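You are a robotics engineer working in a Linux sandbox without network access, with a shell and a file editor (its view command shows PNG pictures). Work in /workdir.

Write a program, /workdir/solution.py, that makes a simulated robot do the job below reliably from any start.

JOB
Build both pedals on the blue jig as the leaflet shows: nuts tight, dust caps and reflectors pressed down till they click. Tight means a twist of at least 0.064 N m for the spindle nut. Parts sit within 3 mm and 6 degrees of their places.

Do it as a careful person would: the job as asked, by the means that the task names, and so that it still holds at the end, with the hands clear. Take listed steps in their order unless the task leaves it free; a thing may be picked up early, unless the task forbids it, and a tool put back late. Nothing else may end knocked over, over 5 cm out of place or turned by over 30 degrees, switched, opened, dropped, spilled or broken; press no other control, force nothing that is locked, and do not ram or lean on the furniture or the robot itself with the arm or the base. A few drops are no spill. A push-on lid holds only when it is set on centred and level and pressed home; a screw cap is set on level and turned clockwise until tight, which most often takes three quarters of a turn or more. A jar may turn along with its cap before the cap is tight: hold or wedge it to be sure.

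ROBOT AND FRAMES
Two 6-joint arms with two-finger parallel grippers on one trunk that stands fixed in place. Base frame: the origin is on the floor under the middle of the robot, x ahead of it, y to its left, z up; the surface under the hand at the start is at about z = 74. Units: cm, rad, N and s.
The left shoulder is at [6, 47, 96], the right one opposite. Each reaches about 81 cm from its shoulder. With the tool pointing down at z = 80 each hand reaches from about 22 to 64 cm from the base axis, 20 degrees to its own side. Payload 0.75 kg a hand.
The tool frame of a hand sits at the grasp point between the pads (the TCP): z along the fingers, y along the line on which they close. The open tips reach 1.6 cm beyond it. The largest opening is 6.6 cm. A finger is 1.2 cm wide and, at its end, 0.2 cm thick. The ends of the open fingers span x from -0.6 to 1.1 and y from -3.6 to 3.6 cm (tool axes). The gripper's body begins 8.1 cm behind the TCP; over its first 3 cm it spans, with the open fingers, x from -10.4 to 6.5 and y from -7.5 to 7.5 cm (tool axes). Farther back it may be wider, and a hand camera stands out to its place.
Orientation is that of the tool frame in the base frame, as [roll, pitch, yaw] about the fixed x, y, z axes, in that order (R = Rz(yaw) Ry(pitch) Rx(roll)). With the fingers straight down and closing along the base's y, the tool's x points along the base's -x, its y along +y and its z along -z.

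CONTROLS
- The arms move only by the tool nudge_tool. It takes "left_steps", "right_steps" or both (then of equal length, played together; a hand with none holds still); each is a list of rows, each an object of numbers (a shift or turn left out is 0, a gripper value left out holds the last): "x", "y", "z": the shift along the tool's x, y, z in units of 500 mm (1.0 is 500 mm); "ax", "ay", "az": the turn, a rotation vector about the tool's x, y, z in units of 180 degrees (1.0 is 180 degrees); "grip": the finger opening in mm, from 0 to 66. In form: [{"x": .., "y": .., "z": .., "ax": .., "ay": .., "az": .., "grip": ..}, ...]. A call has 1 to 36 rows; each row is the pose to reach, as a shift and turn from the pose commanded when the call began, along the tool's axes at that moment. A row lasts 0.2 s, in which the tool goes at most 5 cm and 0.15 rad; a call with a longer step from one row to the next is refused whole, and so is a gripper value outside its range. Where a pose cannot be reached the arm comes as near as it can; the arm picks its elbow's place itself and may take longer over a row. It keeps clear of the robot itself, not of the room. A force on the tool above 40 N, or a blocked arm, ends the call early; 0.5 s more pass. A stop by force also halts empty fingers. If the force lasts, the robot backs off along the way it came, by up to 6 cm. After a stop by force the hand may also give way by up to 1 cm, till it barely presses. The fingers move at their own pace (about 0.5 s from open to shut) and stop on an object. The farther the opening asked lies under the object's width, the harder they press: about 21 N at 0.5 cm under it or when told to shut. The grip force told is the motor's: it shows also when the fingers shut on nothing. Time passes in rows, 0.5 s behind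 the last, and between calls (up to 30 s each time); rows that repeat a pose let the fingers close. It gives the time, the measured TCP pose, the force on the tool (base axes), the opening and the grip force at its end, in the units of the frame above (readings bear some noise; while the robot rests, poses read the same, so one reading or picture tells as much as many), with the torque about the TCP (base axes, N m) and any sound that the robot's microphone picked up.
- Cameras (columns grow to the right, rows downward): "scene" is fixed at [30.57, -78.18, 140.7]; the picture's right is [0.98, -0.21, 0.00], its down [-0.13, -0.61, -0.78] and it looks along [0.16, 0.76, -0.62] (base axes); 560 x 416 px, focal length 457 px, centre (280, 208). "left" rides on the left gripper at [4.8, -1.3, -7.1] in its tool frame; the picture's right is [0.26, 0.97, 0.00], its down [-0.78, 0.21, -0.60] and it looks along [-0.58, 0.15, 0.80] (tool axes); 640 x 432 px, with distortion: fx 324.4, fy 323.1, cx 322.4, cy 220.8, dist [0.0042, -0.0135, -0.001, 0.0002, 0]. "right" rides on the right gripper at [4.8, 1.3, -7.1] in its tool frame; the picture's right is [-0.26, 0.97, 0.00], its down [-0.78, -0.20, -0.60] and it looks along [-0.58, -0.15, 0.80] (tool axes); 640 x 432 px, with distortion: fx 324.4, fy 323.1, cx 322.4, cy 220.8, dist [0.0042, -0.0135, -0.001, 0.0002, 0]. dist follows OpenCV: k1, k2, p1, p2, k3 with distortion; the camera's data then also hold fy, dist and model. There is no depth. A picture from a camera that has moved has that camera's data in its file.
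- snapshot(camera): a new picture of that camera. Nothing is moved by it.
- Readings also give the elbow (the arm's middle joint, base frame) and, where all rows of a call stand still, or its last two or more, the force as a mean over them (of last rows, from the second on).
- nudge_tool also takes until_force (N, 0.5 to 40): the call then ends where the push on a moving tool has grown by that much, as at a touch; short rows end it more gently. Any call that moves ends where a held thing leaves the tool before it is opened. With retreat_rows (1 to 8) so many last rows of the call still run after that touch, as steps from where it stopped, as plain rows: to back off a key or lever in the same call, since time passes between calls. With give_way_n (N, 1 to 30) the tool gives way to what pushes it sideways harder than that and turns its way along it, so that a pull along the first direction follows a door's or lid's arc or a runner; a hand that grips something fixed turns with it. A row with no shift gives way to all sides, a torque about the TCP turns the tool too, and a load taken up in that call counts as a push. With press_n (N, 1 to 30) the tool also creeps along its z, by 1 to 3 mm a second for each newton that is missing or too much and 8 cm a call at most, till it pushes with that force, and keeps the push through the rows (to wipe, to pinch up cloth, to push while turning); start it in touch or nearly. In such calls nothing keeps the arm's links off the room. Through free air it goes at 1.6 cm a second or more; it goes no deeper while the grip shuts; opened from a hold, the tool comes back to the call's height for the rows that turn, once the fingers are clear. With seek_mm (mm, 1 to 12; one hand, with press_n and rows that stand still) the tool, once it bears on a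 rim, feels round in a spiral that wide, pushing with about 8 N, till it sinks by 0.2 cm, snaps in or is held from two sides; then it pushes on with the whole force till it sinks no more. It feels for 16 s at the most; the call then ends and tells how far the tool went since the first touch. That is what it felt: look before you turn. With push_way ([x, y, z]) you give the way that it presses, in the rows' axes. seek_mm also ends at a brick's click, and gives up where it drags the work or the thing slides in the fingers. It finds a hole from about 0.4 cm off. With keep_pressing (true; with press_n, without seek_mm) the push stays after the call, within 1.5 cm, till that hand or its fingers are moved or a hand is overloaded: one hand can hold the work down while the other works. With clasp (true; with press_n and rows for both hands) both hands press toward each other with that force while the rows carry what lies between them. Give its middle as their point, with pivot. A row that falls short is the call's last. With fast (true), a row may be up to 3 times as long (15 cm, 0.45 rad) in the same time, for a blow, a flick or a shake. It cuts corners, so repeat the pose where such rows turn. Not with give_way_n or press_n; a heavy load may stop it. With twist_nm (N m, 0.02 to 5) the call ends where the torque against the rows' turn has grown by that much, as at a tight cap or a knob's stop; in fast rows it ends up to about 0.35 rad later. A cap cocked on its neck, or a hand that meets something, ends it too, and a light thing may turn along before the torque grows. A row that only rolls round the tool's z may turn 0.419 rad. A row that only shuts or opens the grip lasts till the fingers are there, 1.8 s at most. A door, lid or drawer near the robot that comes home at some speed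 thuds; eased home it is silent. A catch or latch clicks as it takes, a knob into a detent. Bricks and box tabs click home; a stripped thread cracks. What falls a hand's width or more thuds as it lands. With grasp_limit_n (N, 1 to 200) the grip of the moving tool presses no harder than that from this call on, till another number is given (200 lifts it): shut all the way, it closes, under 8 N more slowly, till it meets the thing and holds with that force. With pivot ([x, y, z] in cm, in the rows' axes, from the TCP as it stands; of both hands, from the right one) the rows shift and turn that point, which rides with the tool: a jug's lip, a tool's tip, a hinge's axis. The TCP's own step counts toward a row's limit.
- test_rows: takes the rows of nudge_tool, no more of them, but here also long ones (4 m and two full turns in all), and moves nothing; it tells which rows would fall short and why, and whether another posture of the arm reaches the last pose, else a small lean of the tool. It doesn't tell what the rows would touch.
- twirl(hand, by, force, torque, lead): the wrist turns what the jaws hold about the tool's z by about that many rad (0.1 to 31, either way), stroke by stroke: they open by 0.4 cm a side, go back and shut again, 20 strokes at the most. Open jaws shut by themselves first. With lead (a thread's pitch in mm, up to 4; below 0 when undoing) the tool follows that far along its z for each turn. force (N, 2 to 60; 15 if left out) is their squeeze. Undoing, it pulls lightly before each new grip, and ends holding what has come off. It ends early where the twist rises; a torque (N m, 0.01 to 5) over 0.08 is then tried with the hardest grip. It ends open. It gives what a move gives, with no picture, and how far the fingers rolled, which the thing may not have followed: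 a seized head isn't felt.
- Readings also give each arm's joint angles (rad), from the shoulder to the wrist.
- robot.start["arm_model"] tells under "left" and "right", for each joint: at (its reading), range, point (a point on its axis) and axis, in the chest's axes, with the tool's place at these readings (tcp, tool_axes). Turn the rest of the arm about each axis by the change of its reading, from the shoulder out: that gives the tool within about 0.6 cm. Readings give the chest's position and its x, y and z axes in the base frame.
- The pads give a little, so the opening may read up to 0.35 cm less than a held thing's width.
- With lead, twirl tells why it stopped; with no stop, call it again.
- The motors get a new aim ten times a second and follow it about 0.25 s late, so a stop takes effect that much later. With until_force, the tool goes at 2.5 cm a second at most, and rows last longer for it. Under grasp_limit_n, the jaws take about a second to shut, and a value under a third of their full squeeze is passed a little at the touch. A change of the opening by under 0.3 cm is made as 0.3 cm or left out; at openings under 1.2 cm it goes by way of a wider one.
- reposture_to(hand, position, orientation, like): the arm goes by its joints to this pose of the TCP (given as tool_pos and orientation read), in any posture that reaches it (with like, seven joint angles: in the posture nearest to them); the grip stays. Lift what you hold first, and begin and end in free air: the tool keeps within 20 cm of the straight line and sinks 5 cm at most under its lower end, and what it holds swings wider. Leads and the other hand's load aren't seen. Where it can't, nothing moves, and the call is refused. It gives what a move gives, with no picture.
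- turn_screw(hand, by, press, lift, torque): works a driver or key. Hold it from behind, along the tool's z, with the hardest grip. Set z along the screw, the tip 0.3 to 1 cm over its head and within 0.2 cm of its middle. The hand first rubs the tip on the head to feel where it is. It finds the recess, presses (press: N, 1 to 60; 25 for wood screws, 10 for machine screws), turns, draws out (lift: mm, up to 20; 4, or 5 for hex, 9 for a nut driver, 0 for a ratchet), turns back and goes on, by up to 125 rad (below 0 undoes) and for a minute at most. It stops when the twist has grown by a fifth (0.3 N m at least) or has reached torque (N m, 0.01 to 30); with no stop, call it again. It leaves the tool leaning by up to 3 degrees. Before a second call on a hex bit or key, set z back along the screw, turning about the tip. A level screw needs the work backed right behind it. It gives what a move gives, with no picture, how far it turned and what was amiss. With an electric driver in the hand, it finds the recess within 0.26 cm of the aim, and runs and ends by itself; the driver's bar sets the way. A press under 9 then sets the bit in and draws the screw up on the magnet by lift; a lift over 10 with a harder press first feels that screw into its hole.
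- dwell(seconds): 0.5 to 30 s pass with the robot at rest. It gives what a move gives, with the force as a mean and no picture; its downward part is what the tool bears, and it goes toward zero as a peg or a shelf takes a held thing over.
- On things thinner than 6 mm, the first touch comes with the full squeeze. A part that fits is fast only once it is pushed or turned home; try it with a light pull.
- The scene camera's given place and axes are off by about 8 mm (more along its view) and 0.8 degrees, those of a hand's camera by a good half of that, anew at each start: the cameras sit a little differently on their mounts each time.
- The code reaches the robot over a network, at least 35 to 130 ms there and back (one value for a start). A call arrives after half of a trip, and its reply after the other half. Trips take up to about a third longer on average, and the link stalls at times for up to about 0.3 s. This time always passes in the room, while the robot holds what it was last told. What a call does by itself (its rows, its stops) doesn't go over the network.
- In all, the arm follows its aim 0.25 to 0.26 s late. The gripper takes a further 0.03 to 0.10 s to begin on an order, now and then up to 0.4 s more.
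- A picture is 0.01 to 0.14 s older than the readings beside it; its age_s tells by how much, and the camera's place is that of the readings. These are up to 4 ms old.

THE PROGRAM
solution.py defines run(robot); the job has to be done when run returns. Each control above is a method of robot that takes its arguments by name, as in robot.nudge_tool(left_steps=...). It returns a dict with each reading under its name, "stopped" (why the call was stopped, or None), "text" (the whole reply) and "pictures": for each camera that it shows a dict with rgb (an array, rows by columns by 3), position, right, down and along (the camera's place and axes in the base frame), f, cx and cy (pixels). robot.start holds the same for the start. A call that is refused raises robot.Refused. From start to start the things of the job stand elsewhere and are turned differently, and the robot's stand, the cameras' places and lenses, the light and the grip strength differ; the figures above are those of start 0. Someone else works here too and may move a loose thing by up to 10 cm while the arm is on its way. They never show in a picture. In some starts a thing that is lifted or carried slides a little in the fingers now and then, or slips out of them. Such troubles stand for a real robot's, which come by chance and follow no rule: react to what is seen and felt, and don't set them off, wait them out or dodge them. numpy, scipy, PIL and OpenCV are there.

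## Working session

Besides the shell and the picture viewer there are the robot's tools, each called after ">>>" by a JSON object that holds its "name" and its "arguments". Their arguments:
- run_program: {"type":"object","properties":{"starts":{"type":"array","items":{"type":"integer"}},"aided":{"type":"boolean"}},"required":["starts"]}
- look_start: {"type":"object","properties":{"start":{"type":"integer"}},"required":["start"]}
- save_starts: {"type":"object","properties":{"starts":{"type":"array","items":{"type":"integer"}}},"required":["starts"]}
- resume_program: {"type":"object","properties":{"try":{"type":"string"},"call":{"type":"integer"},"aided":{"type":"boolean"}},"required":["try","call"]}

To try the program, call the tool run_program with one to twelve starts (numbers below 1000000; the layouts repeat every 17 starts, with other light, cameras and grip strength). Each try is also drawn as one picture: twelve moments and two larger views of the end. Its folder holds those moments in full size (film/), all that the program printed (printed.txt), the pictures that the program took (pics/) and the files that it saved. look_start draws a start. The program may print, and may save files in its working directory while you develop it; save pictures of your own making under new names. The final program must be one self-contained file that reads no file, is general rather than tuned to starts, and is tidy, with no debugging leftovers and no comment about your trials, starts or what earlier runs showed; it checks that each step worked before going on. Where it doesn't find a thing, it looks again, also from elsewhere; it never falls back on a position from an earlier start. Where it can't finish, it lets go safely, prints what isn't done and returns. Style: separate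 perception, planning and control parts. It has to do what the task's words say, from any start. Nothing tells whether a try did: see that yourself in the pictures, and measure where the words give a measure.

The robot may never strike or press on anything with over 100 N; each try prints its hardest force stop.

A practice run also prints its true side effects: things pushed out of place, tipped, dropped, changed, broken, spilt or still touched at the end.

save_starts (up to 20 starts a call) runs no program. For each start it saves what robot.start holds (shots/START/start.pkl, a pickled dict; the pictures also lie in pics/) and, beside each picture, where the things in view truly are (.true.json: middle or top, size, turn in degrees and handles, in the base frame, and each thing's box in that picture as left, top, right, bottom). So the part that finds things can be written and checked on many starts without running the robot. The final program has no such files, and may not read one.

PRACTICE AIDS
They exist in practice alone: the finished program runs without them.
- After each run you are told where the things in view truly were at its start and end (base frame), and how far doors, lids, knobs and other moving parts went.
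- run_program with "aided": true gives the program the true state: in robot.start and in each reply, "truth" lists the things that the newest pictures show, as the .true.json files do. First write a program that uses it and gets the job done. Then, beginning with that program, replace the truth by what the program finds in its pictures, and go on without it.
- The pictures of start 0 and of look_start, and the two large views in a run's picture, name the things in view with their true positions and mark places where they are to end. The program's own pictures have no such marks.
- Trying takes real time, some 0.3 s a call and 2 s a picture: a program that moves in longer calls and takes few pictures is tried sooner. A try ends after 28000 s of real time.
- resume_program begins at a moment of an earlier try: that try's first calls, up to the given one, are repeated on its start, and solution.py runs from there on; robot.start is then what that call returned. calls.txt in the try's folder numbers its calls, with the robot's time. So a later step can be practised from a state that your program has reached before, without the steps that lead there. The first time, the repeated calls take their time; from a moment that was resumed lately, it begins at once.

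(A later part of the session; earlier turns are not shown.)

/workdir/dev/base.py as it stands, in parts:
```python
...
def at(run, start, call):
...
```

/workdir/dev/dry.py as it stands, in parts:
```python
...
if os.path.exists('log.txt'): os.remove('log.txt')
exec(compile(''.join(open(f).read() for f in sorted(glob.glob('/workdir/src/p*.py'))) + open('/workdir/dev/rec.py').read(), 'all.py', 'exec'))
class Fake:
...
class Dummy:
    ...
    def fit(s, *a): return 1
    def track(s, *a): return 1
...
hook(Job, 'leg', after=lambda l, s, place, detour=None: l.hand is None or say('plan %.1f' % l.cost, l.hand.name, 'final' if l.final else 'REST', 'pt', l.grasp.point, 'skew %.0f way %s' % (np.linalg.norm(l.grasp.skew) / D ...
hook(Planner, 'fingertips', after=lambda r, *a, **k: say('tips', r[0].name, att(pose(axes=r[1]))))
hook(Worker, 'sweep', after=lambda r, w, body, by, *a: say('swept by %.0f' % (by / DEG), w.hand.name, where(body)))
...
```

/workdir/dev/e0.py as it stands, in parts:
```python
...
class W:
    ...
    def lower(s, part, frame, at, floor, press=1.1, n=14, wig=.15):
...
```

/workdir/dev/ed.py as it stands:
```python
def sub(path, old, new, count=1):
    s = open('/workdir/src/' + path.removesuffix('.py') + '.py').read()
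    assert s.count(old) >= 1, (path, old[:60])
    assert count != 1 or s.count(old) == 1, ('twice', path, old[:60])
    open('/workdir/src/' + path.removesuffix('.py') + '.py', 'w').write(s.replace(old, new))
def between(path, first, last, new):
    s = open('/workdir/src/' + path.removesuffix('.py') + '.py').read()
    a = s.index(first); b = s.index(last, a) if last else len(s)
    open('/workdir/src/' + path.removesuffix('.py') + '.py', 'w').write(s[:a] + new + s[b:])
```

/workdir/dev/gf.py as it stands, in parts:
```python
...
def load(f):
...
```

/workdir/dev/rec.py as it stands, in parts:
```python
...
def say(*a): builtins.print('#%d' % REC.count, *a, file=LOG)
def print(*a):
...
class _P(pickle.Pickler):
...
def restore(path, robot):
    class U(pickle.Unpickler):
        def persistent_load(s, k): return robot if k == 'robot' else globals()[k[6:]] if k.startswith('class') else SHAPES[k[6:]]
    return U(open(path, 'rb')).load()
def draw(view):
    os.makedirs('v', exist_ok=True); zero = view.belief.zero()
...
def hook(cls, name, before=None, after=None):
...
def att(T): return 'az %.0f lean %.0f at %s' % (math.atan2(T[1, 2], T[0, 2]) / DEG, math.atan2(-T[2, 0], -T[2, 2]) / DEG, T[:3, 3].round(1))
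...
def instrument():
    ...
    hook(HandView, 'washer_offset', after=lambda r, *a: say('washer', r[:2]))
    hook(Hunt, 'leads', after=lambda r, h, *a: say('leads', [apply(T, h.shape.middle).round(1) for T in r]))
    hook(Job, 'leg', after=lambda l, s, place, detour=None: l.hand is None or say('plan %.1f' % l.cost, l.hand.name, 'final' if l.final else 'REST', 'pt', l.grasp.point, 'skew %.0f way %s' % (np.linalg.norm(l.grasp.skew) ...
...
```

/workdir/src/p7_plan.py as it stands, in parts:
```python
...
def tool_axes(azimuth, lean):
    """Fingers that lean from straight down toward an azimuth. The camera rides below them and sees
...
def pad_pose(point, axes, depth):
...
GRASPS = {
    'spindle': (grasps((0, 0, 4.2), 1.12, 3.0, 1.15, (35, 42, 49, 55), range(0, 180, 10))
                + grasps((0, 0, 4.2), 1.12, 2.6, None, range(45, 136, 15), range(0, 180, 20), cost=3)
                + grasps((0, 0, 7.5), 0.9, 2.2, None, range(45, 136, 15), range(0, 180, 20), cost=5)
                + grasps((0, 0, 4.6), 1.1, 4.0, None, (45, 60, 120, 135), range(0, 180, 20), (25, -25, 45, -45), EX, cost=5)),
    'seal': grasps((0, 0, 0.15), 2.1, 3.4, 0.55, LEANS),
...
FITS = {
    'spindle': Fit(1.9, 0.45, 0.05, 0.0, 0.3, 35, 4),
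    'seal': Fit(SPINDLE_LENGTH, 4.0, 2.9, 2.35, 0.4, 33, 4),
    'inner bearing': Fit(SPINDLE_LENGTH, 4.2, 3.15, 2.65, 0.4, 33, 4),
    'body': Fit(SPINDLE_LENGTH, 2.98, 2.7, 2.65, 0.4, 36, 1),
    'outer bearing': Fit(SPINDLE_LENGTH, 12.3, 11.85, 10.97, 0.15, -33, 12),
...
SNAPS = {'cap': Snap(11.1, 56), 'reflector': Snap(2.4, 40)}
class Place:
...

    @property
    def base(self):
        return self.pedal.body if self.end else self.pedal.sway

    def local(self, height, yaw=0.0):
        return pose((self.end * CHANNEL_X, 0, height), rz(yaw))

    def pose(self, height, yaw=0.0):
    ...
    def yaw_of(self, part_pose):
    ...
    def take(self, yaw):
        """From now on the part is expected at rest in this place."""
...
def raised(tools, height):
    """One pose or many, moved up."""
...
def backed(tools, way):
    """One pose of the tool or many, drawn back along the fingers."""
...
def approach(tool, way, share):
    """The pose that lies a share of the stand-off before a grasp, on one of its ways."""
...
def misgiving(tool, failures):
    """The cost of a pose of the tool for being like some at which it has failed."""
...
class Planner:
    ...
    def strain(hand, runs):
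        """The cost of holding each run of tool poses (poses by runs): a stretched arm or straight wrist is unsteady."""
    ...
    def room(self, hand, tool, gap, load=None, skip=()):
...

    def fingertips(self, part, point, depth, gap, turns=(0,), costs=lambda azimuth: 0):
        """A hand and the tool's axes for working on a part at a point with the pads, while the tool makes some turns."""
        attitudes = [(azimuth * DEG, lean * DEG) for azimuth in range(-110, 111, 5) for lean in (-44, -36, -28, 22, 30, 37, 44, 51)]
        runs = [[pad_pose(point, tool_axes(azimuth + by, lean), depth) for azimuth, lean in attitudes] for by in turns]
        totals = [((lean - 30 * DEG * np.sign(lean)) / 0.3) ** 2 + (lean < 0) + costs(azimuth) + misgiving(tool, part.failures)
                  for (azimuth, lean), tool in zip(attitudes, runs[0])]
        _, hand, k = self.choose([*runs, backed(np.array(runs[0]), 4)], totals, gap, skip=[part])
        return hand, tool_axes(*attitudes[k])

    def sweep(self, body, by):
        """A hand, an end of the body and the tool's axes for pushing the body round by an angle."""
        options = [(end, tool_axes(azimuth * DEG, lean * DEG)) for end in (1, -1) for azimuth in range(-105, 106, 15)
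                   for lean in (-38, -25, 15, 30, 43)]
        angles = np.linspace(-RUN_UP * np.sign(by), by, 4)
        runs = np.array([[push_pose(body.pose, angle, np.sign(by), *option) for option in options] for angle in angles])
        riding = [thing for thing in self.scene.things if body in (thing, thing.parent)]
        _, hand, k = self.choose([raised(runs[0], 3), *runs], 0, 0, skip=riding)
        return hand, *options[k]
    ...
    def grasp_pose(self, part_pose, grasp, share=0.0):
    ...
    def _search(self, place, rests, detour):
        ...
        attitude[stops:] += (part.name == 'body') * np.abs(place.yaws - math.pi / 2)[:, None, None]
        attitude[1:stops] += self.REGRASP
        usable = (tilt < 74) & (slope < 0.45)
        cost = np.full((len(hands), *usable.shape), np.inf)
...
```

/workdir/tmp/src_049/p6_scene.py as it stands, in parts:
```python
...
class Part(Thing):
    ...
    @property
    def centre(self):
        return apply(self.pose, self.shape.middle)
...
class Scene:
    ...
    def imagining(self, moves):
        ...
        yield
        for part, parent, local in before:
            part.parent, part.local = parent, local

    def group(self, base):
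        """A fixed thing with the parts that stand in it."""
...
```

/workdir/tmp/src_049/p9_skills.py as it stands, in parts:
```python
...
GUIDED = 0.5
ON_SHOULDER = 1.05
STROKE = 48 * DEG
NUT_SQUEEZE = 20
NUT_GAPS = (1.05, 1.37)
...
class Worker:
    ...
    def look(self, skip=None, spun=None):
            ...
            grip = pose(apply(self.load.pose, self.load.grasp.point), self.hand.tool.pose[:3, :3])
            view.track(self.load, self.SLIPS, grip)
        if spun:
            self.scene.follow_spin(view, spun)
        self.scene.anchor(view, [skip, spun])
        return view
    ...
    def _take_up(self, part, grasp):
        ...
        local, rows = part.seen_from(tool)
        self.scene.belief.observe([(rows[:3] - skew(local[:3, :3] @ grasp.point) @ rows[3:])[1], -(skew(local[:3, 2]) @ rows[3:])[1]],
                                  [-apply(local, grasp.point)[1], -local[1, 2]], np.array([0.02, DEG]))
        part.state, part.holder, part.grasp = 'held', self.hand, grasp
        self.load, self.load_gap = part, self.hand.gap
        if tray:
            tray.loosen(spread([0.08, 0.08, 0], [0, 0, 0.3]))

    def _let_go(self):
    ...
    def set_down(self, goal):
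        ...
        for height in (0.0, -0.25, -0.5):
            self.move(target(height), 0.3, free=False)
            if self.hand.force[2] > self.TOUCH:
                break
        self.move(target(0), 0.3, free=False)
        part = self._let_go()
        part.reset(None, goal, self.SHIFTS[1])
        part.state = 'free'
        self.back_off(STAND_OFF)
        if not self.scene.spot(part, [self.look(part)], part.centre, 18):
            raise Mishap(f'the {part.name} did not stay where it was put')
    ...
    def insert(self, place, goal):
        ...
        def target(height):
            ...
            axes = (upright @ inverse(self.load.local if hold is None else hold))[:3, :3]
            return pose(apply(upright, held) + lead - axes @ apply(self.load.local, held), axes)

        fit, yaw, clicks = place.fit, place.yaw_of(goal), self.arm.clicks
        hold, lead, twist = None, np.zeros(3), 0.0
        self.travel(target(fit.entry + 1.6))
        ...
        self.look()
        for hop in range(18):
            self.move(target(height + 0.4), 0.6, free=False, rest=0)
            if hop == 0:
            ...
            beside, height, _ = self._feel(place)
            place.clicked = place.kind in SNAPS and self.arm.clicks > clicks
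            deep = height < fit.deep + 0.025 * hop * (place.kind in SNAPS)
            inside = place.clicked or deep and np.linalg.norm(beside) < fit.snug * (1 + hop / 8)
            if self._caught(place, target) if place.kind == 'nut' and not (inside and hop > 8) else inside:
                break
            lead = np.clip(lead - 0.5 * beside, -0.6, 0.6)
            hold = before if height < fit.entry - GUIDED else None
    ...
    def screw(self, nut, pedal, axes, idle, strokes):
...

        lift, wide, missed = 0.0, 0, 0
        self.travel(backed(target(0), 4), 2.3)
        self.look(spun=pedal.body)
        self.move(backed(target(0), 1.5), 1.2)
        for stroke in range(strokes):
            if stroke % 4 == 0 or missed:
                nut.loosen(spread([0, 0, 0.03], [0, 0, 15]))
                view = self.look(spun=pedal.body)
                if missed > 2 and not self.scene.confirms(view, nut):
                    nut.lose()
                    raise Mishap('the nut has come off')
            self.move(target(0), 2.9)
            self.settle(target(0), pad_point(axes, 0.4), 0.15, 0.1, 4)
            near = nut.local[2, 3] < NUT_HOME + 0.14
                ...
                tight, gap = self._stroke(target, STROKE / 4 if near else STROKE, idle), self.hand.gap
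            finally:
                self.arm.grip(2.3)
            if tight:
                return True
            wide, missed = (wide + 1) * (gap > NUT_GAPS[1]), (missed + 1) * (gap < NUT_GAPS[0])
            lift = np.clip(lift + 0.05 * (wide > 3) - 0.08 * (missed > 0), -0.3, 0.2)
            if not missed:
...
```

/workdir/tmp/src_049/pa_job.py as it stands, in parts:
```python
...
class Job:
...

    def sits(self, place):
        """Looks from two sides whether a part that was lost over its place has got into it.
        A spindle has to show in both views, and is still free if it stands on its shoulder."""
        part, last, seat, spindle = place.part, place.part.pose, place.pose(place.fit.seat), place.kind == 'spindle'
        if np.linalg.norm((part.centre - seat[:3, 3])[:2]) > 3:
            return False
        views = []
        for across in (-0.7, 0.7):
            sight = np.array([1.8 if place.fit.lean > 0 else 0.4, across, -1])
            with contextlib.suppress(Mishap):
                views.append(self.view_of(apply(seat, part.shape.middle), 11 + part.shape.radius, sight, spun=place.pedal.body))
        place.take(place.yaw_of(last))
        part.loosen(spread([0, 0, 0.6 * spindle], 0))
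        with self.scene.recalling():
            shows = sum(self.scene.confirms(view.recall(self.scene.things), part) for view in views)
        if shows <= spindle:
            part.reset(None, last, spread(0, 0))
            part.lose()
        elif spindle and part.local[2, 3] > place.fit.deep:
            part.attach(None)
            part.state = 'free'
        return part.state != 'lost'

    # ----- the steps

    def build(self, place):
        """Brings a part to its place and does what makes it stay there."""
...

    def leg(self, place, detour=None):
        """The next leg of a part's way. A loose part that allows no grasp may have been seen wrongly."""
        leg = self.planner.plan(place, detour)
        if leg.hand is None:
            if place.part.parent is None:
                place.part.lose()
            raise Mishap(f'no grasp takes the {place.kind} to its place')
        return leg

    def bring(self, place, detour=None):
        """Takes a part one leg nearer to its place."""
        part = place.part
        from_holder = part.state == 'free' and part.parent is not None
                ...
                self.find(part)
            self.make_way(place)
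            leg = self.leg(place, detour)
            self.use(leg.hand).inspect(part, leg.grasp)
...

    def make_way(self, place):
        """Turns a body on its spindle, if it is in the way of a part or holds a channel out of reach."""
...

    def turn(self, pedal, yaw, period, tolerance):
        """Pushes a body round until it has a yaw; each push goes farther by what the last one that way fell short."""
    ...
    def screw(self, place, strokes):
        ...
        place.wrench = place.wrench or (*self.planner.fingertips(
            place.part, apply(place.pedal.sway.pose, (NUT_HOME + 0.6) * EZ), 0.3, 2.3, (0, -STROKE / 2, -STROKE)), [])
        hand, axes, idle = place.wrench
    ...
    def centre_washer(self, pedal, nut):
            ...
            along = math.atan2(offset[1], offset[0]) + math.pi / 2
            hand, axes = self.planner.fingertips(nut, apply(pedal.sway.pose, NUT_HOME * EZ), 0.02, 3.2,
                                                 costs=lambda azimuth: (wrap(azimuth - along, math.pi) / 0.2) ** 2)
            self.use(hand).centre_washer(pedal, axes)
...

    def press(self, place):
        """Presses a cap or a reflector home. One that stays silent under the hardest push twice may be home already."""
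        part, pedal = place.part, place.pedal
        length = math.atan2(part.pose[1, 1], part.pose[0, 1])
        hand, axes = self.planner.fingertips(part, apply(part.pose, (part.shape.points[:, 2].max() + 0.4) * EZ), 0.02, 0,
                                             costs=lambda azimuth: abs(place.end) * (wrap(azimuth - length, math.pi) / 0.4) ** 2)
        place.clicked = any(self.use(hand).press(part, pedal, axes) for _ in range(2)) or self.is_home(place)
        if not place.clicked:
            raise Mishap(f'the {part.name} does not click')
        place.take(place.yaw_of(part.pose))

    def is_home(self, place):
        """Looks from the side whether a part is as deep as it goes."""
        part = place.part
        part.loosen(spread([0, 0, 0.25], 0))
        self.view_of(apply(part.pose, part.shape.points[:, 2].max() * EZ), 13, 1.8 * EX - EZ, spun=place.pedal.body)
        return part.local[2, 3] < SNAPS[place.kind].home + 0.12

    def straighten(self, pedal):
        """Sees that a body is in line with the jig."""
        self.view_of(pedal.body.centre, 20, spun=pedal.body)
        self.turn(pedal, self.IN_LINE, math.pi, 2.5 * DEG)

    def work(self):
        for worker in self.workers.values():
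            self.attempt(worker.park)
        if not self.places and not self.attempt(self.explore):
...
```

```bash
cd /workdir/dev; python - <<'EOF'
from ed import *
sub('p6_scene', """        yield
        for part, parent, local in before:
            part.parent, part.local = parent, local
""", """        try:
            yield
        finally:
            for part, parent, local in before:
                part.parent, part.local = parent, local
""")
sub('p7_plan', """    def local(self, height, yaw=0.0):""", """    @property
    def outward(self):
        \"\"\"The way in which a reflector's channel is open; nothing for other places.\"\"\"
        return self.end * self.base.pose[:3, 0]

    def local(self, height, yaw=0.0):""")
sub('p7_plan', """        attitude[1:stops] += self.REGRASP
""", """        attitude[stops:] += 40 * (tools[stops:, ..., :3, 2] @ place.outward > 0.3)
        attitude[1:stops] += self.REGRASP
""")
between('p7_plan', "    def fingertips(self", "    def sweep(self, body, by):", '''    def fingertips(self, part, point, depth, gap, turns=(0,), costs=lambda azimuth: 0):
        """The cost, hand and tool's axes for working on a part at a point with the pads, while the tool makes some turns."""
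        attitudes = [(azimuth * DEG, lean * DEG) for azimuth in range(-110, 111, 5) for lean in (-44, -36, -28, 22, 30, 37, 44, 51)]
        runs = [[pad_pose(point, tool_axes(azimuth + by, lean), depth) for azimuth, lean in attitudes] for by in turns]
        totals = [((lean - 30 * DEG * np.sign(lean)) / 0.3) ** 2 + 4 * (lean < 0) + costs(azimuth) + misgiving(tool, part.failures)
                  for (azimuth, lean), tool in zip(attitudes, runs[0])]
        cost, hand, k = self.choose([*runs, backed(np.array(runs[0]), 4)], totals, gap, skip=[part])
        return cost, hand, tool_axes(*attitudes[k])

    def pressing(self, place):
        """The cost, hand and tool's axes for pressing a part home. On a reflector the fingers lean along its width."""
        part = place.part
        width = math.atan2(part.pose[1, 1], part.pose[0, 1])
        return self.fingertips(part, raised(part.pose, part.shape.top + 0.4)[:3, 3], 0.02, 0,
                               costs=lambda azimuth: abs(place.end) * (wrap(azimuth - width, math.pi) / 0.4) ** 2)

''')
EOF
grep -n "self.middle\|self.radius" ../src/p1_shape.py; grep -n "points\[:, 2\].max()" ../src/*.py | cut -c1-140
```

```text
66:        self.middle = (self.points.min(0) + self.points.max(0)) / 2
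67:        self.radius = np.linalg.norm(self.points - self.middle, axis=1).max()
../src/p9_skills.py:305:            return raised(pad_pose(apply(part.pose, part.shape.points[:, 2].max() * EZ), axes, 0.02), height)
../src/pa_job.py:259:        hand, axes = self.planner.fingertips(part, apply(part.pose, (part.shape.points[:, 2].max() + 0.4) * EZ), 0.02, 
../src/pa_job.py:270:        self.view_of(apply(part.pose, part.shape.points[:, 2].max() * EZ), 13, 1.8 * EX - EZ, spun=place.pedal.body)
```

```bash
cd /workdir/dev; grep -n "def centre" -B2 -A4 ../src/p*.py; python - <<'EOF'
from ed import *
import re, glob
f = [p for p in glob.glob('/workdir/src/p*.py') if 'def centre(self)' in open(p).read()][0]
name = f.split('/')[-1]
s = open(f).read()
m = re.search(r"    @property\n    def centre\(self\):\n(.*\n)+?\n", s)
print(m.group(0))
sub(name, m.group(0), m.group(0) + "    @property\n    def top(self):\n        return apply(self.pose, self.shape.points[:, 2].max() * EZ)\n\n")
sub('p7_plan', "raised(part.pose, part.shape.top + 0.4)[:3, 3]", "part.top + 0.4 * EZ")
sub('p9_skills', "return raised(pad_pose(apply(part.pose, part.shape.points[:, 2].max() * EZ), axes, 0.02), height)", "return pad_pose(part.top + height * EZ, axes, 0.02)")

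# the pads square a reflector
sub('p9_skills', """            view.track(self.load, self.SLIPS, grip)
""", """            view.track(self.load, self.SLIPS, grip)
            if self.load.name == 'reflector':
                self._square(np.cross(EZ, self.load.grasp.tool[:3, 1]), 0.1 * DEG)
""")
sub('p9_skills', """        self.scene.belief.observe([(rows[:3] - skew(local[:3, :3] @ grasp.point) @ rows[3:])[1], -(skew(local[:3, 2]) @ rows[3:])[1]],
                                  [-apply(local, grasp.point)[1], -local[1, 2]], np.array([0.02, DEG]))
        part.state, part.holder, part.grasp = 'held', self.hand, grasp
        self.load, self.load_gap = part, self.hand.gap
        if tray:
            tray.loosen(spread([0.08, 0.08, 0], [0, 0, 0.3]))
""", """        self.scene.belief.observe((rows[:3] - skew(local[:3, :3] @ grasp.point) @ rows[3:])[1], -apply(local, grasp.point)[1], 0.02)
        part.state, part.holder, part.grasp = 'held', self.hand, grasp
        self.load, self.load_gap = part, self.hand.gap
        self._square(EZ, DEG)
        if tray:
            tray.loosen(spread([0.08, 0.08, 0], [0, 0, 0.3]))

    def _square(self, way, doubt):
        \"\"\"Takes in that a direction of the load lies along the pads.\"\"\"
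        local, rows = self.load.seen_from(self.hand.tool)
        way = local[:3, :3] @ way
        self.scene.belief.observe(-(skew(way) @ rows[3:])[1], -way[1], doubt)
""")

# probing along the line of sight
sub('p9_skills', "ON_SHOULDER = 1.05\n", "ON_SHOULDER = 1.05\nPROBES = 2 * (0, 0, 0, 0.15, -0.15, 0, 0.3, -0.3, 0)\n")
sub('p9_skills', """        A spindle that bears on its shoulder is twisted until it sinks.\"\"\"""", """        A spindle that bears on its shoulder is twisted until it sinks. A reflector is also tried a little
        nearer and farther than it seems right, as the picture tells that least well.\"\"\"""")
sub('p9_skills', "return pose(apply(upright, held) + lead - axes @ apply(self.load.local, held), axes)", "return pose(apply(upright, held) + lead + aside - axes @ apply(self.load.local, held), axes)")
sub('p9_skills', "hold, lead, twist = None, np.zeros(3), 0.0", "hold, lead, aside, twist = None, np.zeros(3), np.zeros(3), 0.0")
sub('p9_skills', """        for hop in range(18):
""", """        for hop, probe in enumerate(PROBES):
            aside = probe * place.end * (hold is None) * unit(self.hand.tool.pose[:3, 2] * [1, 1, 0])
""")
sub('p9_skills', "lead = np.clip(lead - 0.5 * beside, -0.6, 0.6)", "lead = np.clip(lead - 0.5 * (beside - aside), -0.6, 0.6)")
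sub('p9_skills', """        self.move(target(height), 0.3, free=False)
        self._leave(place, yaw)

    def _leave(self, place, yaw):
        \"\"\"Lets go of the load and sees that it has come to rest in its place.\"\"\"
        part = self._let_go()
        place.take(yaw)
""", """        self.move(target(height), 0.3, free=False)
        self._leave(place, yaw, clicks)

    def _leave(self, place, yaw, clicks):
        \"\"\"Lets go of the load and sees that it has come to rest in its place.\"\"\"
        part = self._let_go()
        place.clicked = place.kind in SNAPS and self.arm.clicks > clicks
        place.take(yaw)
""")
sub('p9_skills', """            place.clicked = place.kind in SNAPS and self.arm.clicks > clicks
            deep = height < fit.deep + 0.025 * hop * (place.kind in SNAPS)
            inside = place.clicked or deep and np.linalg.norm(beside) < fit.snug * (1 + hop / 8)
""", """            deep = height < fit.deep + 0.025 * hop * (place.kind in SNAPS)
            inside = place.kind in SNAPS and self.arm.clicks > clicks or deep and np.linalg.norm(beside) < fit.snug * (1 + hop / 8)
""")

# the nut
between('p9_skills', "        lift, wide, missed = 0.0, 0, 0\n", "            self.move(target(0), 2.9)", """        lift, wide, missed = 0.0, 0, 0
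        for stroke in range(strokes):
            if stroke == 0 or missed:
                self.travel(backed(target(0), 4), 2.3)
                self.look(spun=pedal.body)
                self.move(backed(target(0), 1.5), 1.2)
            if stroke % 4 == 0 or missed:
                nut.loosen(spread([0, 0, 0.03 + 0.1 * missed], [0, 0, 15]))
                view = self.look(spun=pedal.body)
                if missed > 2 and not self.scene.confirms(view, nut):
                    nut.lose()
                    raise Mishap('the nut has come off')
""")
sub('p9_skills', """            finally:
                self.arm.grip(2.3)
""", """            finally:
                if self.hand.gap < NUT_GAPS[0]:
                    self.back_off(3)
                self.arm.grip(2.3)
""")
sub('p9_skills', """        The fingers grip lower after sliding off the nut, and higher while their gap is that of the washer under it.\"\"\"""",
 """        Fingers that have slid off the nut draw back before they open, and then grip lower.
        They grip higher while their gap is that of the washer under it.\"\"\"""")

# the job
between('pa_job', "    def sits(self, place):", "    # ----- the steps", '''    def sits(self, place):
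        """Looks from two sides whether a part that was lost over its place has got into it.
        A spindle has to show in both views, and is still free if it stands on its shoulder."""
        part, last, seat, spindle = place.part, place.part.pose, place.pose(place.fit.seat), place.kind == 'spindle'
        if np.linalg.norm((part.centre - seat[:3, 3])[:2]) > 3:
            return False
        views = []
        for across in (-0.7, 0.7):
            sight = np.array([1.8 if place.fit.lean > 0 else 0.4, across, -1]) - 1.8 * place.outward
            with contextlib.suppress(Mishap):
                views.append(self.view_of(apply(seat, part.shape.middle), 11 + part.shape.radius, sight, spun=place.pedal.body))
        place.take(place.yaw_of(last))
        if place.wrench:
            part.local = place.local(np.clip((inverse(place.base.pose) @ last)[2, 3], NUT_HOME, place.fit.seat), place.yaw_of(last))
        part.loosen(spread([0, 0, 0.6 * spindle], 0))
        with self.scene.recalling():
            shows = sum(self.scene.confirms(view.recall(self.scene.things), part) for view in views)
        if shows <= spindle:
            part.reset(None, last, spread(0, 0))
            part.lose()
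        elif spindle and part.local[2, 3] > place.fit.deep:
            part.attach(None)
            part.state = 'free'
        return part.state != 'lost'

''')
between('pa_job', "    def leg(self, place, detour=None):", "    def bring(self", '''    def leg(self, place, detour=None):
        """The next leg of a part's way. If there is none, a held part is set down,
        and a loose one is sought anew, since it may have been seen wrongly."""
        leg = self.planner.plan(place, detour)
        if leg.hand is None:
            if place.part.parent is None:
                place.part.lose()
            self.empty_hands()
            raise Mishap(f'no grasp takes the {place.kind} to its place')
        return leg

''')
sub('pa_job', """            self.make_way(place)
""", """            if place.end:
                self.make_way([place.pedal], 2 * math.pi, lambda: self.planner.plan(place, False).cost, 2)
            else:
                self.make_way(self.scene.pedals.values(), math.pi, lambda: self.planner.plan(place).cost, 30)
""")
between('pa_job', "    def make_way(self, place):", "    def turn(self, pedal", '''    def make_way(self, pedals, span, weigh, bearable):
        """Turns the body of one of some pedals within a span, if that eases a step whose cost is more than bearable."""
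        def cost():
            try:
                return weigh()
            except Mishap:
                return np.inf

        best = (cost(), None, 0)
        for by, pedal in itertools.product(sorted(np.arange(span / 2, -span / 2, -15 * DEG), key=abs)[1:], pedals):
            if pedal.body and best[0] > bearable + abs(by):
                with self.scene.imagining([(pedal.body, pedal.sway, pedal.body.local @ pose(axes=rz(by)))]):
                    best = min(best, (cost() + 1.5 + abs(by), pedal, by), key=lambda option: option[0])
        _, pedal, by = best
        if pedal:
            self.turn(pedal, pedal.yaw + by, 2 * math.pi, 7 * DEG)

''')
sub('pa_job', """(0, -STROKE / 2, -STROKE)), [])""", """(0, -STROKE / 2, -STROKE))[1:], [])""")
sub('pa_job', """            hand, axes = self.planner.fingertips(nut, apply(pedal.sway.pose, NUT_HOME * EZ), 0.02, 3.2,
                                                 costs=""", """            _, hand, axes = self.planner.fingertips(nut, apply(pedal.sway.pose, NUT_HOME * EZ), 0.02, 3.2,
                                                    costs=""")
between('pa_job', "    def press(self, place):", "    def straighten(self", '''    def press(self, place):
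        """Presses a cap or a reflector home. One that stays silent may be home already, or not there at all."""
        part, pedal = place.part, place.pedal
        if place.end:
            self.make_way([pedal], 2 * math.pi, lambda: self.planner.pressing(place)[0], 4)
        _, hand, axes = self.planner.pressing(place)
        try:
            place.clicked = any(self.use(hand).press(part, pedal, axes) for _ in range(2))
        except Mishap:
            self.is_home(place)
            raise
        place.clicked = place.clicked or self.is_home(place)
        if not place.clicked:
            raise Mishap(f'the {part.name} does not click')
        place.take(place.yaw_of(part.pose))

    def is_home(self, place):
        """Looks from the side whether a part is as deep as it goes; one that doesn't show there is lost."""
        part = place.part
        part.loosen(spread([0, 0, 0.25], 0))
        view = self.view_of(part.top - EZ, 13, 1.8 * EX - EZ - 1.3 * place.outward, spun=place.pedal.body)
        if not self.scene.confirms(view, part):
            part.lose()
        return part.state == 'built' and part.local[2, 3] < SNAPS[place.kind].home + 0.12

''')
s = open('dry.py').read()
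s = s.replace("say('tips', r[0].name, att(pose(axes=r[1])))", "say('tips %.1f' % r[0], r[1].name, att(pose(axes=r[2])))")
open('dry.py', 'w').write(s)
s = open('rec.py').read()
s = s.replace("    hook(Hunt, 'leads'", "    hook(Scene, 'confirms', after=lambda r, v, p: say('confirms', r, p.name, v.notes[-1:], 'presence %.2f' % v.presence(p)))\n    hook(Planner, 'pressing', after=lambda r, *a: say('  pressing %.1f' % r[0], r[1].name, att(pose(axes=r[2]))))\n    hook(Hunt, 'leads'")
open('rec.py', 'w').write(s)
EOF
cd ..; for n in 3 7; do (OMP_NUM_THREADS=1 timeout 500 python dev/dry.py $n 2>&1 | tail -n 5) & done; wait; for n in 3 7; do grep -n "MISHAP\|Trace\|Error\|HOOK" tmp/dry$n/log.txt | head -5; awk '/BUILD.*reflector/{f=1} f' tmp/dry$n/log.txt | sed 's/  */ /g' | uniq -f1 | grep -v "tips" | cut -c1-130| tail -n 22; done
```

```text
../src/p6_scene.py-226-
../src/p6_scene.py-227-    @property
../src/p6_scene.py:228:    def centre(self):
../src/p6_scene.py-229-        return apply(self.pose, self.shape.middle)
../src/p6_scene.py-230-
../src/p6_scene.py-231-    def lose(self):
../src/p6_scene.py-232-        self.attach(None)
--
../src/p9_skills.py-352-        self.look(spun=body)
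../src/p9_skills.py-353-
../src/p9_skills.py:354:    def centre_washer(self, pedal, axes):
../src/p9_skills.py-355-        """Pinches a washer to the middle. The fingertips have to pass just over the barrel's rim,
../src/p9_skills.py-356-        so they go higher after meeting the barrel, and lower after missing it."""
../src/p9_skills.py-357-        def target(height):
../src/p9_skills.py-358-            return pad_pose(apply(pedal.sway.pose, height * EZ), axes, 0.08)
--
../src/pa_job.py-229-            self.workers[hand].back_off(4)
../src/pa_job.py-230-
../src/pa_job.py:231:    def centre_washer(self, pedal, nut):
../src/pa_job.py-232-        """Sees that the washer has not been knocked aside while the nut was set on."""
../src/pa_job.py-233-        def washer_offset():
../src/pa_job.py-234-            view = self.view_of(pedal.body.centre, 20, spun=pedal.body)
../src/pa_job.py-235-            return view.washer_offset(apply(pedal.sway.pose, NUT_HOME * EZ), nut)
    @property
    def centre(self):
        return apply(self.pose, self.shape.middle)


Both pedals are built.
Both pedals are built.
#372 == BUILD the left pedal's reflector t=668 cpu=24
#372 plan 12.6 left final pt [0. 0. 3.2] skew 0 way 0 az -70 lean 45 at [53.4 37.7 79.6] -> az -89 lean 45 at [54.1 8.4 85.9]
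#382 plan 12.4 left final pt [0. 0. 3.2] skew 0 way 0 az -70 lean 45 at [53.4 37.7 82.3] -> az -89 lean 45 at [54.1 8.4 86. ]
#399 == BUILD the left pedal's reflector t=712 cpu=30
#404 swept by -45 left body built [54.1 3.5 82.2] tilt 0 yaw 46
#409 swept by -45 left body built [54.1 3.5 82.2] tilt 0 yaw 1
#409 plan 12.5 left final pt [0. 0. 3.2] skew 0 way 0 az -69 lean 45 at [55.4 32.2 79.7] -> az 1 lean 45 at [49.2 3.4 85.9]
#418 plan 12.4 left final pt [0. 0. 3.2] skew 0 way 0 az -69 lean 45 at [55.4 32.2 82.3] -> az 1 lean 45 at [49.2 3.4 86. ]
#435 == BUILD the right pedal's reflector t=784 cpu=38
#435 plan 12.4 right final pt [0. 0. 3.2] skew 0 way 0 az 93 lean 45 at [ 51.9 -32.6 79.7] -> az 91 lean 45 at [ 54.3 -15.1 85.9]
#445 plan 12.3 right final pt [0. 0. 3.2] skew 0 way 0 az 93 lean 45 at [ 51.9 -32.6 82.3] -> az 91 lean 45 at [ 54.3 -15.1 85.9]
#462 == BUILD the right pedal's reflector t=829 cpu=43
#467 swept by 37 right body built [ 54.3 -10.1 82.2] tilt 0 yaw -52
#472 swept by 37 right body built [ 54.3 -10.1 82.2] tilt 0 yaw -14
#472 plan 12.4 right final pt [0. 0. 3.2] skew 0 way 0 az 93 lean 45 at [ 52.3 -38.4 79.6] -> az -14 lean 45 at [49.5 -8.9 85.9]
#481 plan 12.3 right final pt [0. 0. 3.2] skew 0 way 0 az 93 lean 45 at [ 52.3 -38.4 82.3] -> az -14 lean 45 at [49.5 -8.9 86. ]
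#505 swept by -45 left body built [54.1 3.5 82.2] tilt 0 yaw -44
#510 swept by -45 left body built [54.1 3.5 82.2] tilt 0 yaw -89
#517 swept by -37 right body built [ 54.3 -10.1 82.2] tilt 0 yaw -52
#522 swept by -37 right body built [ 54.3 -10.1 82.2] tilt 0 yaw -89
#523 PRINT Both pedals are built.
#523 END t=966 cpu=51
#387 == BUILD the left pedal's reflector t=709 cpu=52
#387 plan 12.6 left final pt [0. 0. 3.2] skew 0 way 0 az -97 lean 45 at [58.3 35.4 79.7] -> az -81 lean 45 at [53.2 12.1 85.9]
#397 plan 12.3 left final pt [0. 0. 3.2] skew 0 way 0 az -97 lean 45 at [58.3 35.4 82.3] -> az -81 lean 45 at [53.2 12.1 86. ]
#414 == BUILD the left pedal's reflector t=755 cpu=59
#419 swept by -45 left body built [54. 7.2 82.2] tilt 0 yaw 54
#424 swept by -45 left body built [54. 7.2 82.2] tilt 0 yaw 9
#424 plan 12.6 left final pt [0. 0. 3.2] skew 0 way 0 az -98 lean 45 at [57.6 29.6 79.7] -> az 9 lean 45 at [49.2 6.4 85.9]
#433 plan 12.3 left final pt [0. 0. 3.2] skew 0 way 0 az -98 lean 45 at [57.6 29.6 82.3] -> az 9 lean 45 at [49.2 6.4 86. ]
#450 == BUILD the right pedal's reflector t=825 cpu=67
#456 swept by 45 right body built [53.9 -6.4 82.2] tilt 0 yaw 134
#461 swept by 45 right body built [53.9 -6.4 82.2] tilt 0 yaw 179
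#461 plan 12.5 right final pt [0. 0. 3.2] skew 0 way 0 az 89 lean 45 at [ 57.4 -27.3 79.6] -> az -1 lean 45 at [49. -6.4 85.9]
#470 plan 12.3 right final pt [0. 0. 3.2] skew 0 way 0 az 89 lean 45 at [ 57.4 -27.3 82.3] -> az -0 lean 45 at [49. -6.4 86. ]
#487 == BUILD the right pedal's reflector t=900 cpu=76
#492 swept by -45 right body built [53.9 -6.4 82.2] tilt 0 yaw 134
#497 swept by -45 right body built [53.9 -6.4 82.2] tilt 0 yaw 89
#497 plan 12.5 right final pt [0. 0. 3.2] skew 0 way 0 az 89 lean 45 at [ 57.3 -33.1 79.6] -> az 89 lean 45 at [ 53.9 -11.3 85.9]
#506 plan 12.3 right final pt [0. 0. 3.2] skew 0 way 0 az 89 lean 45 at [ 57.3 -33.1 82.3] -> az 90 lean 45 at [ 53.9 -11.3 86. ]
#530 swept by 40 left body built [54. 7.2 82.2] tilt 0 yaw 49
#535 swept by 40 left body built [54. 7.2 82.2] tilt 0 yaw 89
#538 PRINT Both pedals are built.
#538 END t=1020 cpu=85
```

```bash
cd /workdir/dev; OMP_NUM_THREADS=1 python - <<'EOF'
exec(open('base.py').read())
job=at('049',145,1153); P=job.planner
place=[p for p in job.places if p.end][0]; part=place.part; h=job.scene.hands[0]
for w in job.workers.values(): pass
for g in GRASPS['reflector'][:10]:
  for s in (0,180):
    S=pose(axes=rz(s*DEG))
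    t=P.grasp_pose(part.pose@S,g); u=place.pose(place.fit.release+.4)@S@g.tool
    if t[0,2]>0: print(att(t),'%.1f'%P.strain(h,[[t]])[0],np.round([P.room(h,x,2.4,skip=[part]) for x in (t,approach(t,0,.5),approach(t,0,1))],1).tolist())
    if u[0,2]>0: print('      ',att(u),'%.1f'%P.strain(h,[[u]])[0],np.round([P.room(h,x,2.0,skip=[part]) for x in (u,raised(u,1.5),approach(u,0,.5),approach(u,0,1))],1).tolist())
EOF
```

```text
       az -7 lean 24 at [53.1  3.4 86. ] 2.0 [[3.0, -0.4], [3.0, -0.4], [18.6, 1.3], [21.4, 17.1]]
az 10 lean 24 at [51.  35.4 79.7] 0.4 [[3.0, 1.2], [3.0, 3.0], [3.0, 3.0]]
       az -7 lean -24 at [52.7  3.4 85.7] 1.5 [[3.0, -0.3], [17.5, -0.4], [17.5, 1.3], [16.1, 17.1]]
az 10 lean -24 at [50.5 35.3 79.5] 0.5 [[3.0, 1.2], [3.0, 3.0], [3.0, 3.0]]
       az -7 lean 30 at [53.   3.4 86. ] 0.8 [[3.0, -0.4], [16.0, -0.4], [17.5, 1.1], [20.1, 16.7]]
az 10 lean 30 at [50.9 35.3 79.7] 0.7 [[3.0, 1.2], [3.0, 3.0], [3.0, 3.0]]
       az -7 lean -30 at [52.6  3.5 85.7] 0.7 [[14.5, -0.4], [16.0, -0.4], [16.5, 1.1], [14.8, 16.8]]
az 10 lean -30 at [50.5 35.3 79.4] 0.7 [[3.0, 1.2], [3.0, 3.0], [3.0, 3.0]]
       az -7 lean 36 at [52.9  3.4 86. ] 0.5 [[13.5, -0.3], [15.0, -0.4], [16.4, 1.2], [18.4, 16.3]]
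az 10 lean 36 at [50.8 35.3 79.7] 0.7 [[3.0, 1.2], [3.0, 3.0], [3.0, 3.0]]
       az -7 lean -36 at [52.5  3.5 85.6] 0.5 [[13.0, -0.4], [14.5, -0.4], [15.8, 1.1], [13.7, 16.4]]
az 10 lean -36 at [50.4 35.2 79.4] 0.7 [[3.0, 1.2], [3.0, 3.0], [3.0, 3.0]]
       az -7 lean 42 at [52.8  3.4 85.9] 0.4 [[12.5, -0.3], [14.0, -0.4], [15.1, 1.3], [16.4, 3.0]]
az 10 lean 42 at [50.7 35.3 79.7] 0.8 [[3.0, 1.2], [3.0, 3.0], [3.0, 3.0]]
       az -7 lean -42 at [52.6  3.5 85.5] 0.4 [[11.4, -0.4], [12.9, -0.4], [14.0, 1.1], [13.0, 3.0]]
az 10 lean -42 at [50.5 35.3 79.3] 0.9 [[3.0, 1.2], [3.0, 3.0], [3.0, 3.0]]
       az -7 lean 48 at [52.8  3.4 85.9] 0.3 [[3.0, -0.2], [13.0, -0.4], [13.8, 1.1], [14.4, 3.0]]
az 10 lean 48 at [50.7 35.3 79.6] 1.3 [[3.0, 1.2], [3.0, 3.0], [3.0, 3.0]]
       az -7 lean -48 at [52.7  3.4 85.4] 0.3 [[9.8, -0.4], [11.3, -0.4], [12.2, 1.1], [12.6, 3.0]]
az 10 lean -48 at [50.6 35.3 79.2] 1.2 [[3.0, 1.2], [3.0, 3.0], [3.0, 3.0]]
```

```bash
cd /workdir; python - <<'EOF'
s=open('dev/rec.py').read()
s=s.replace("    return U(open(path, 'rb')).load()\n","    job = U(open(path, 'rb')).load()\n    for p in job.places: p.fit = FITS[p.kind]\n    return job\n")
open('dev/rec.py','w').write(s)
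EOF
cat > dev/dryall.sh <<'EOF'
#!/bin/bash
cd /workdir; printf '%s\n' "$@" | OMP_NUM_THREADS=1 xargs -P2 -I{} sh -c 'timeout 280 python dev/dry.py {} 2>&1 | tail -n 3 | cut -c1-100 | sed "s/^/{}: /"'
EOF
chmod +x dev/dryall.sh; dev/dryall.sh 0 1 2 3 4 5 6 7 8 9 10 11; for n in 0 1 2 3 4 5 6 7 8 9 10 11; do echo -n "$n: "; awk '/BUILD.*reflector/{f=1} f' tmp/dry$n/log.txt | sed 's/  */ /g' | awk '/ plan /{p=$3 substr($4,1,1) " az" $(NF-6) " l" $(NF-4)} /swept/{printf "S%s ", $4} /tips/{t=$3 substr($4,1,1) " l" $8; if (p) printf "[%s | %s] ", p, t; p=""}'; tail -n 1 tmp/dry$n/log.txt; done
```

```text
0: Both pedals are built.
1: Both pedals are built.
3: Both pedals are built.
2: Both pedals are built.
4: Both pedals are built.
5: Both pedals are built.
7: Both pedals are built.
6: Both pedals are built.
8: Both pedals are built.
10: Both pedals are built.
9: Both pedals are built.
11: Both pedals are built.
0: S-45 [0.9l az-35 l24 | 0.3l l30] [0.8l az-35 l24 | 0.3l l30] [1.8r az0 l42 | 1.3r l37] [0.4r azlean lat | 0.3r l30] S35 #480 END t=867 cpu=30
1: [0.4l az-0 l30 | 0.3l l30] [1.3l az-0 l42 | 1.0l l37] S30 [0.5r az30 l36 | 0.6r l37] [0.5r az30 l30 | 0.4r l30] S-30 #502 END t=887 cpu=46
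2: [0.4l az-0 l30 | 0.3l l30] [1.3l az0 l42 | 1.0l l37] S30 [0.7r az30 l30 | 0.6r l37] [1.1r az30 l24 | 0.4r l30] S-30 #500 END t=874 cpu=44
3: [0.5l az0 l36 | 0.5l l30] S-30 [0.7l az-30 l36 | 0.7l l37] [0.3r azlean lat | 0.2r l30] [1.5r az1 l30 | 0.7r l37] S30 #485 END t=860 cpu=25
4: [0.8l az-0 l24 | 0.3l l30] S-45 [0.9l az-45 l24 | 0.3l l30] [2.1r az0 l42 | 1.4r l44] [0.3r azlean lat | 0.4r l30] S45 #483 END t=878 cpu=23
5: [0.4l az10 l30 | 0.3l l30] S-45 [0.4l az-35 l30 | 0.4l l30] [2.0r az-0 l42 | 1.4r l37] [0.3r azlean lat | 0.3r l30] S35 #492 END t=851 cpu=32
6: [0.7l az-0 l24 | 0.3l l30] [1.0l az-0 l36 | 0.8l l37] S37 S37 [1.2r az45 l24 | 0.4r l30] [1.4r az45 l24 | 0.5r l30] S-45 #512 END t=931 cpu=104
7: [0.4l az9 l30 | 0.3l l30] S-45 [0.4l az-36 l30 | 0.4l l30] [1.7r az-0 l42 | 1.3r l37] [0.4r azlean lat | 0.3r l30] S35 #501 END t=903 cpu=64
8: S-60 [0.9l az-60 l36 | 0.9l l37] [1.6l az-60 l42 | 1.5l l44] [0.3r azlean lat | 0.3r l30] [0.3r azlean lat | 0.2r l30] S60 #476 END t=847 cpu=32
9: [0.3l az-0 l36 | 0.3l l30] [1.1l az-0 l42 | 0.9l l37] S30 [0.5r az20 l36 | 0.6r l37] [0.9r az20 l24 | 0.3r l30] S-20 #475 END t=841 cpu=62
10: [0.6l az-0 l36 | 0.6l l37] S-45 [0.6l az-45 l36 | 0.6l l37] [0.8r az-0 l30 | 0.6r l37] [0.3r azlean lat | 0.2r l30] S45 #485 END t=889 cpu=37
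11: [0.2l az-0 l30 | 0.2l l30] [0.6l az-0 l30 | 0.4l l30] S45 [0.7r az45 l36 | 0.7r l37] [0.7r az45 l36 | 0.7r l37] S-45 #480 END t=858 cpu=32
```

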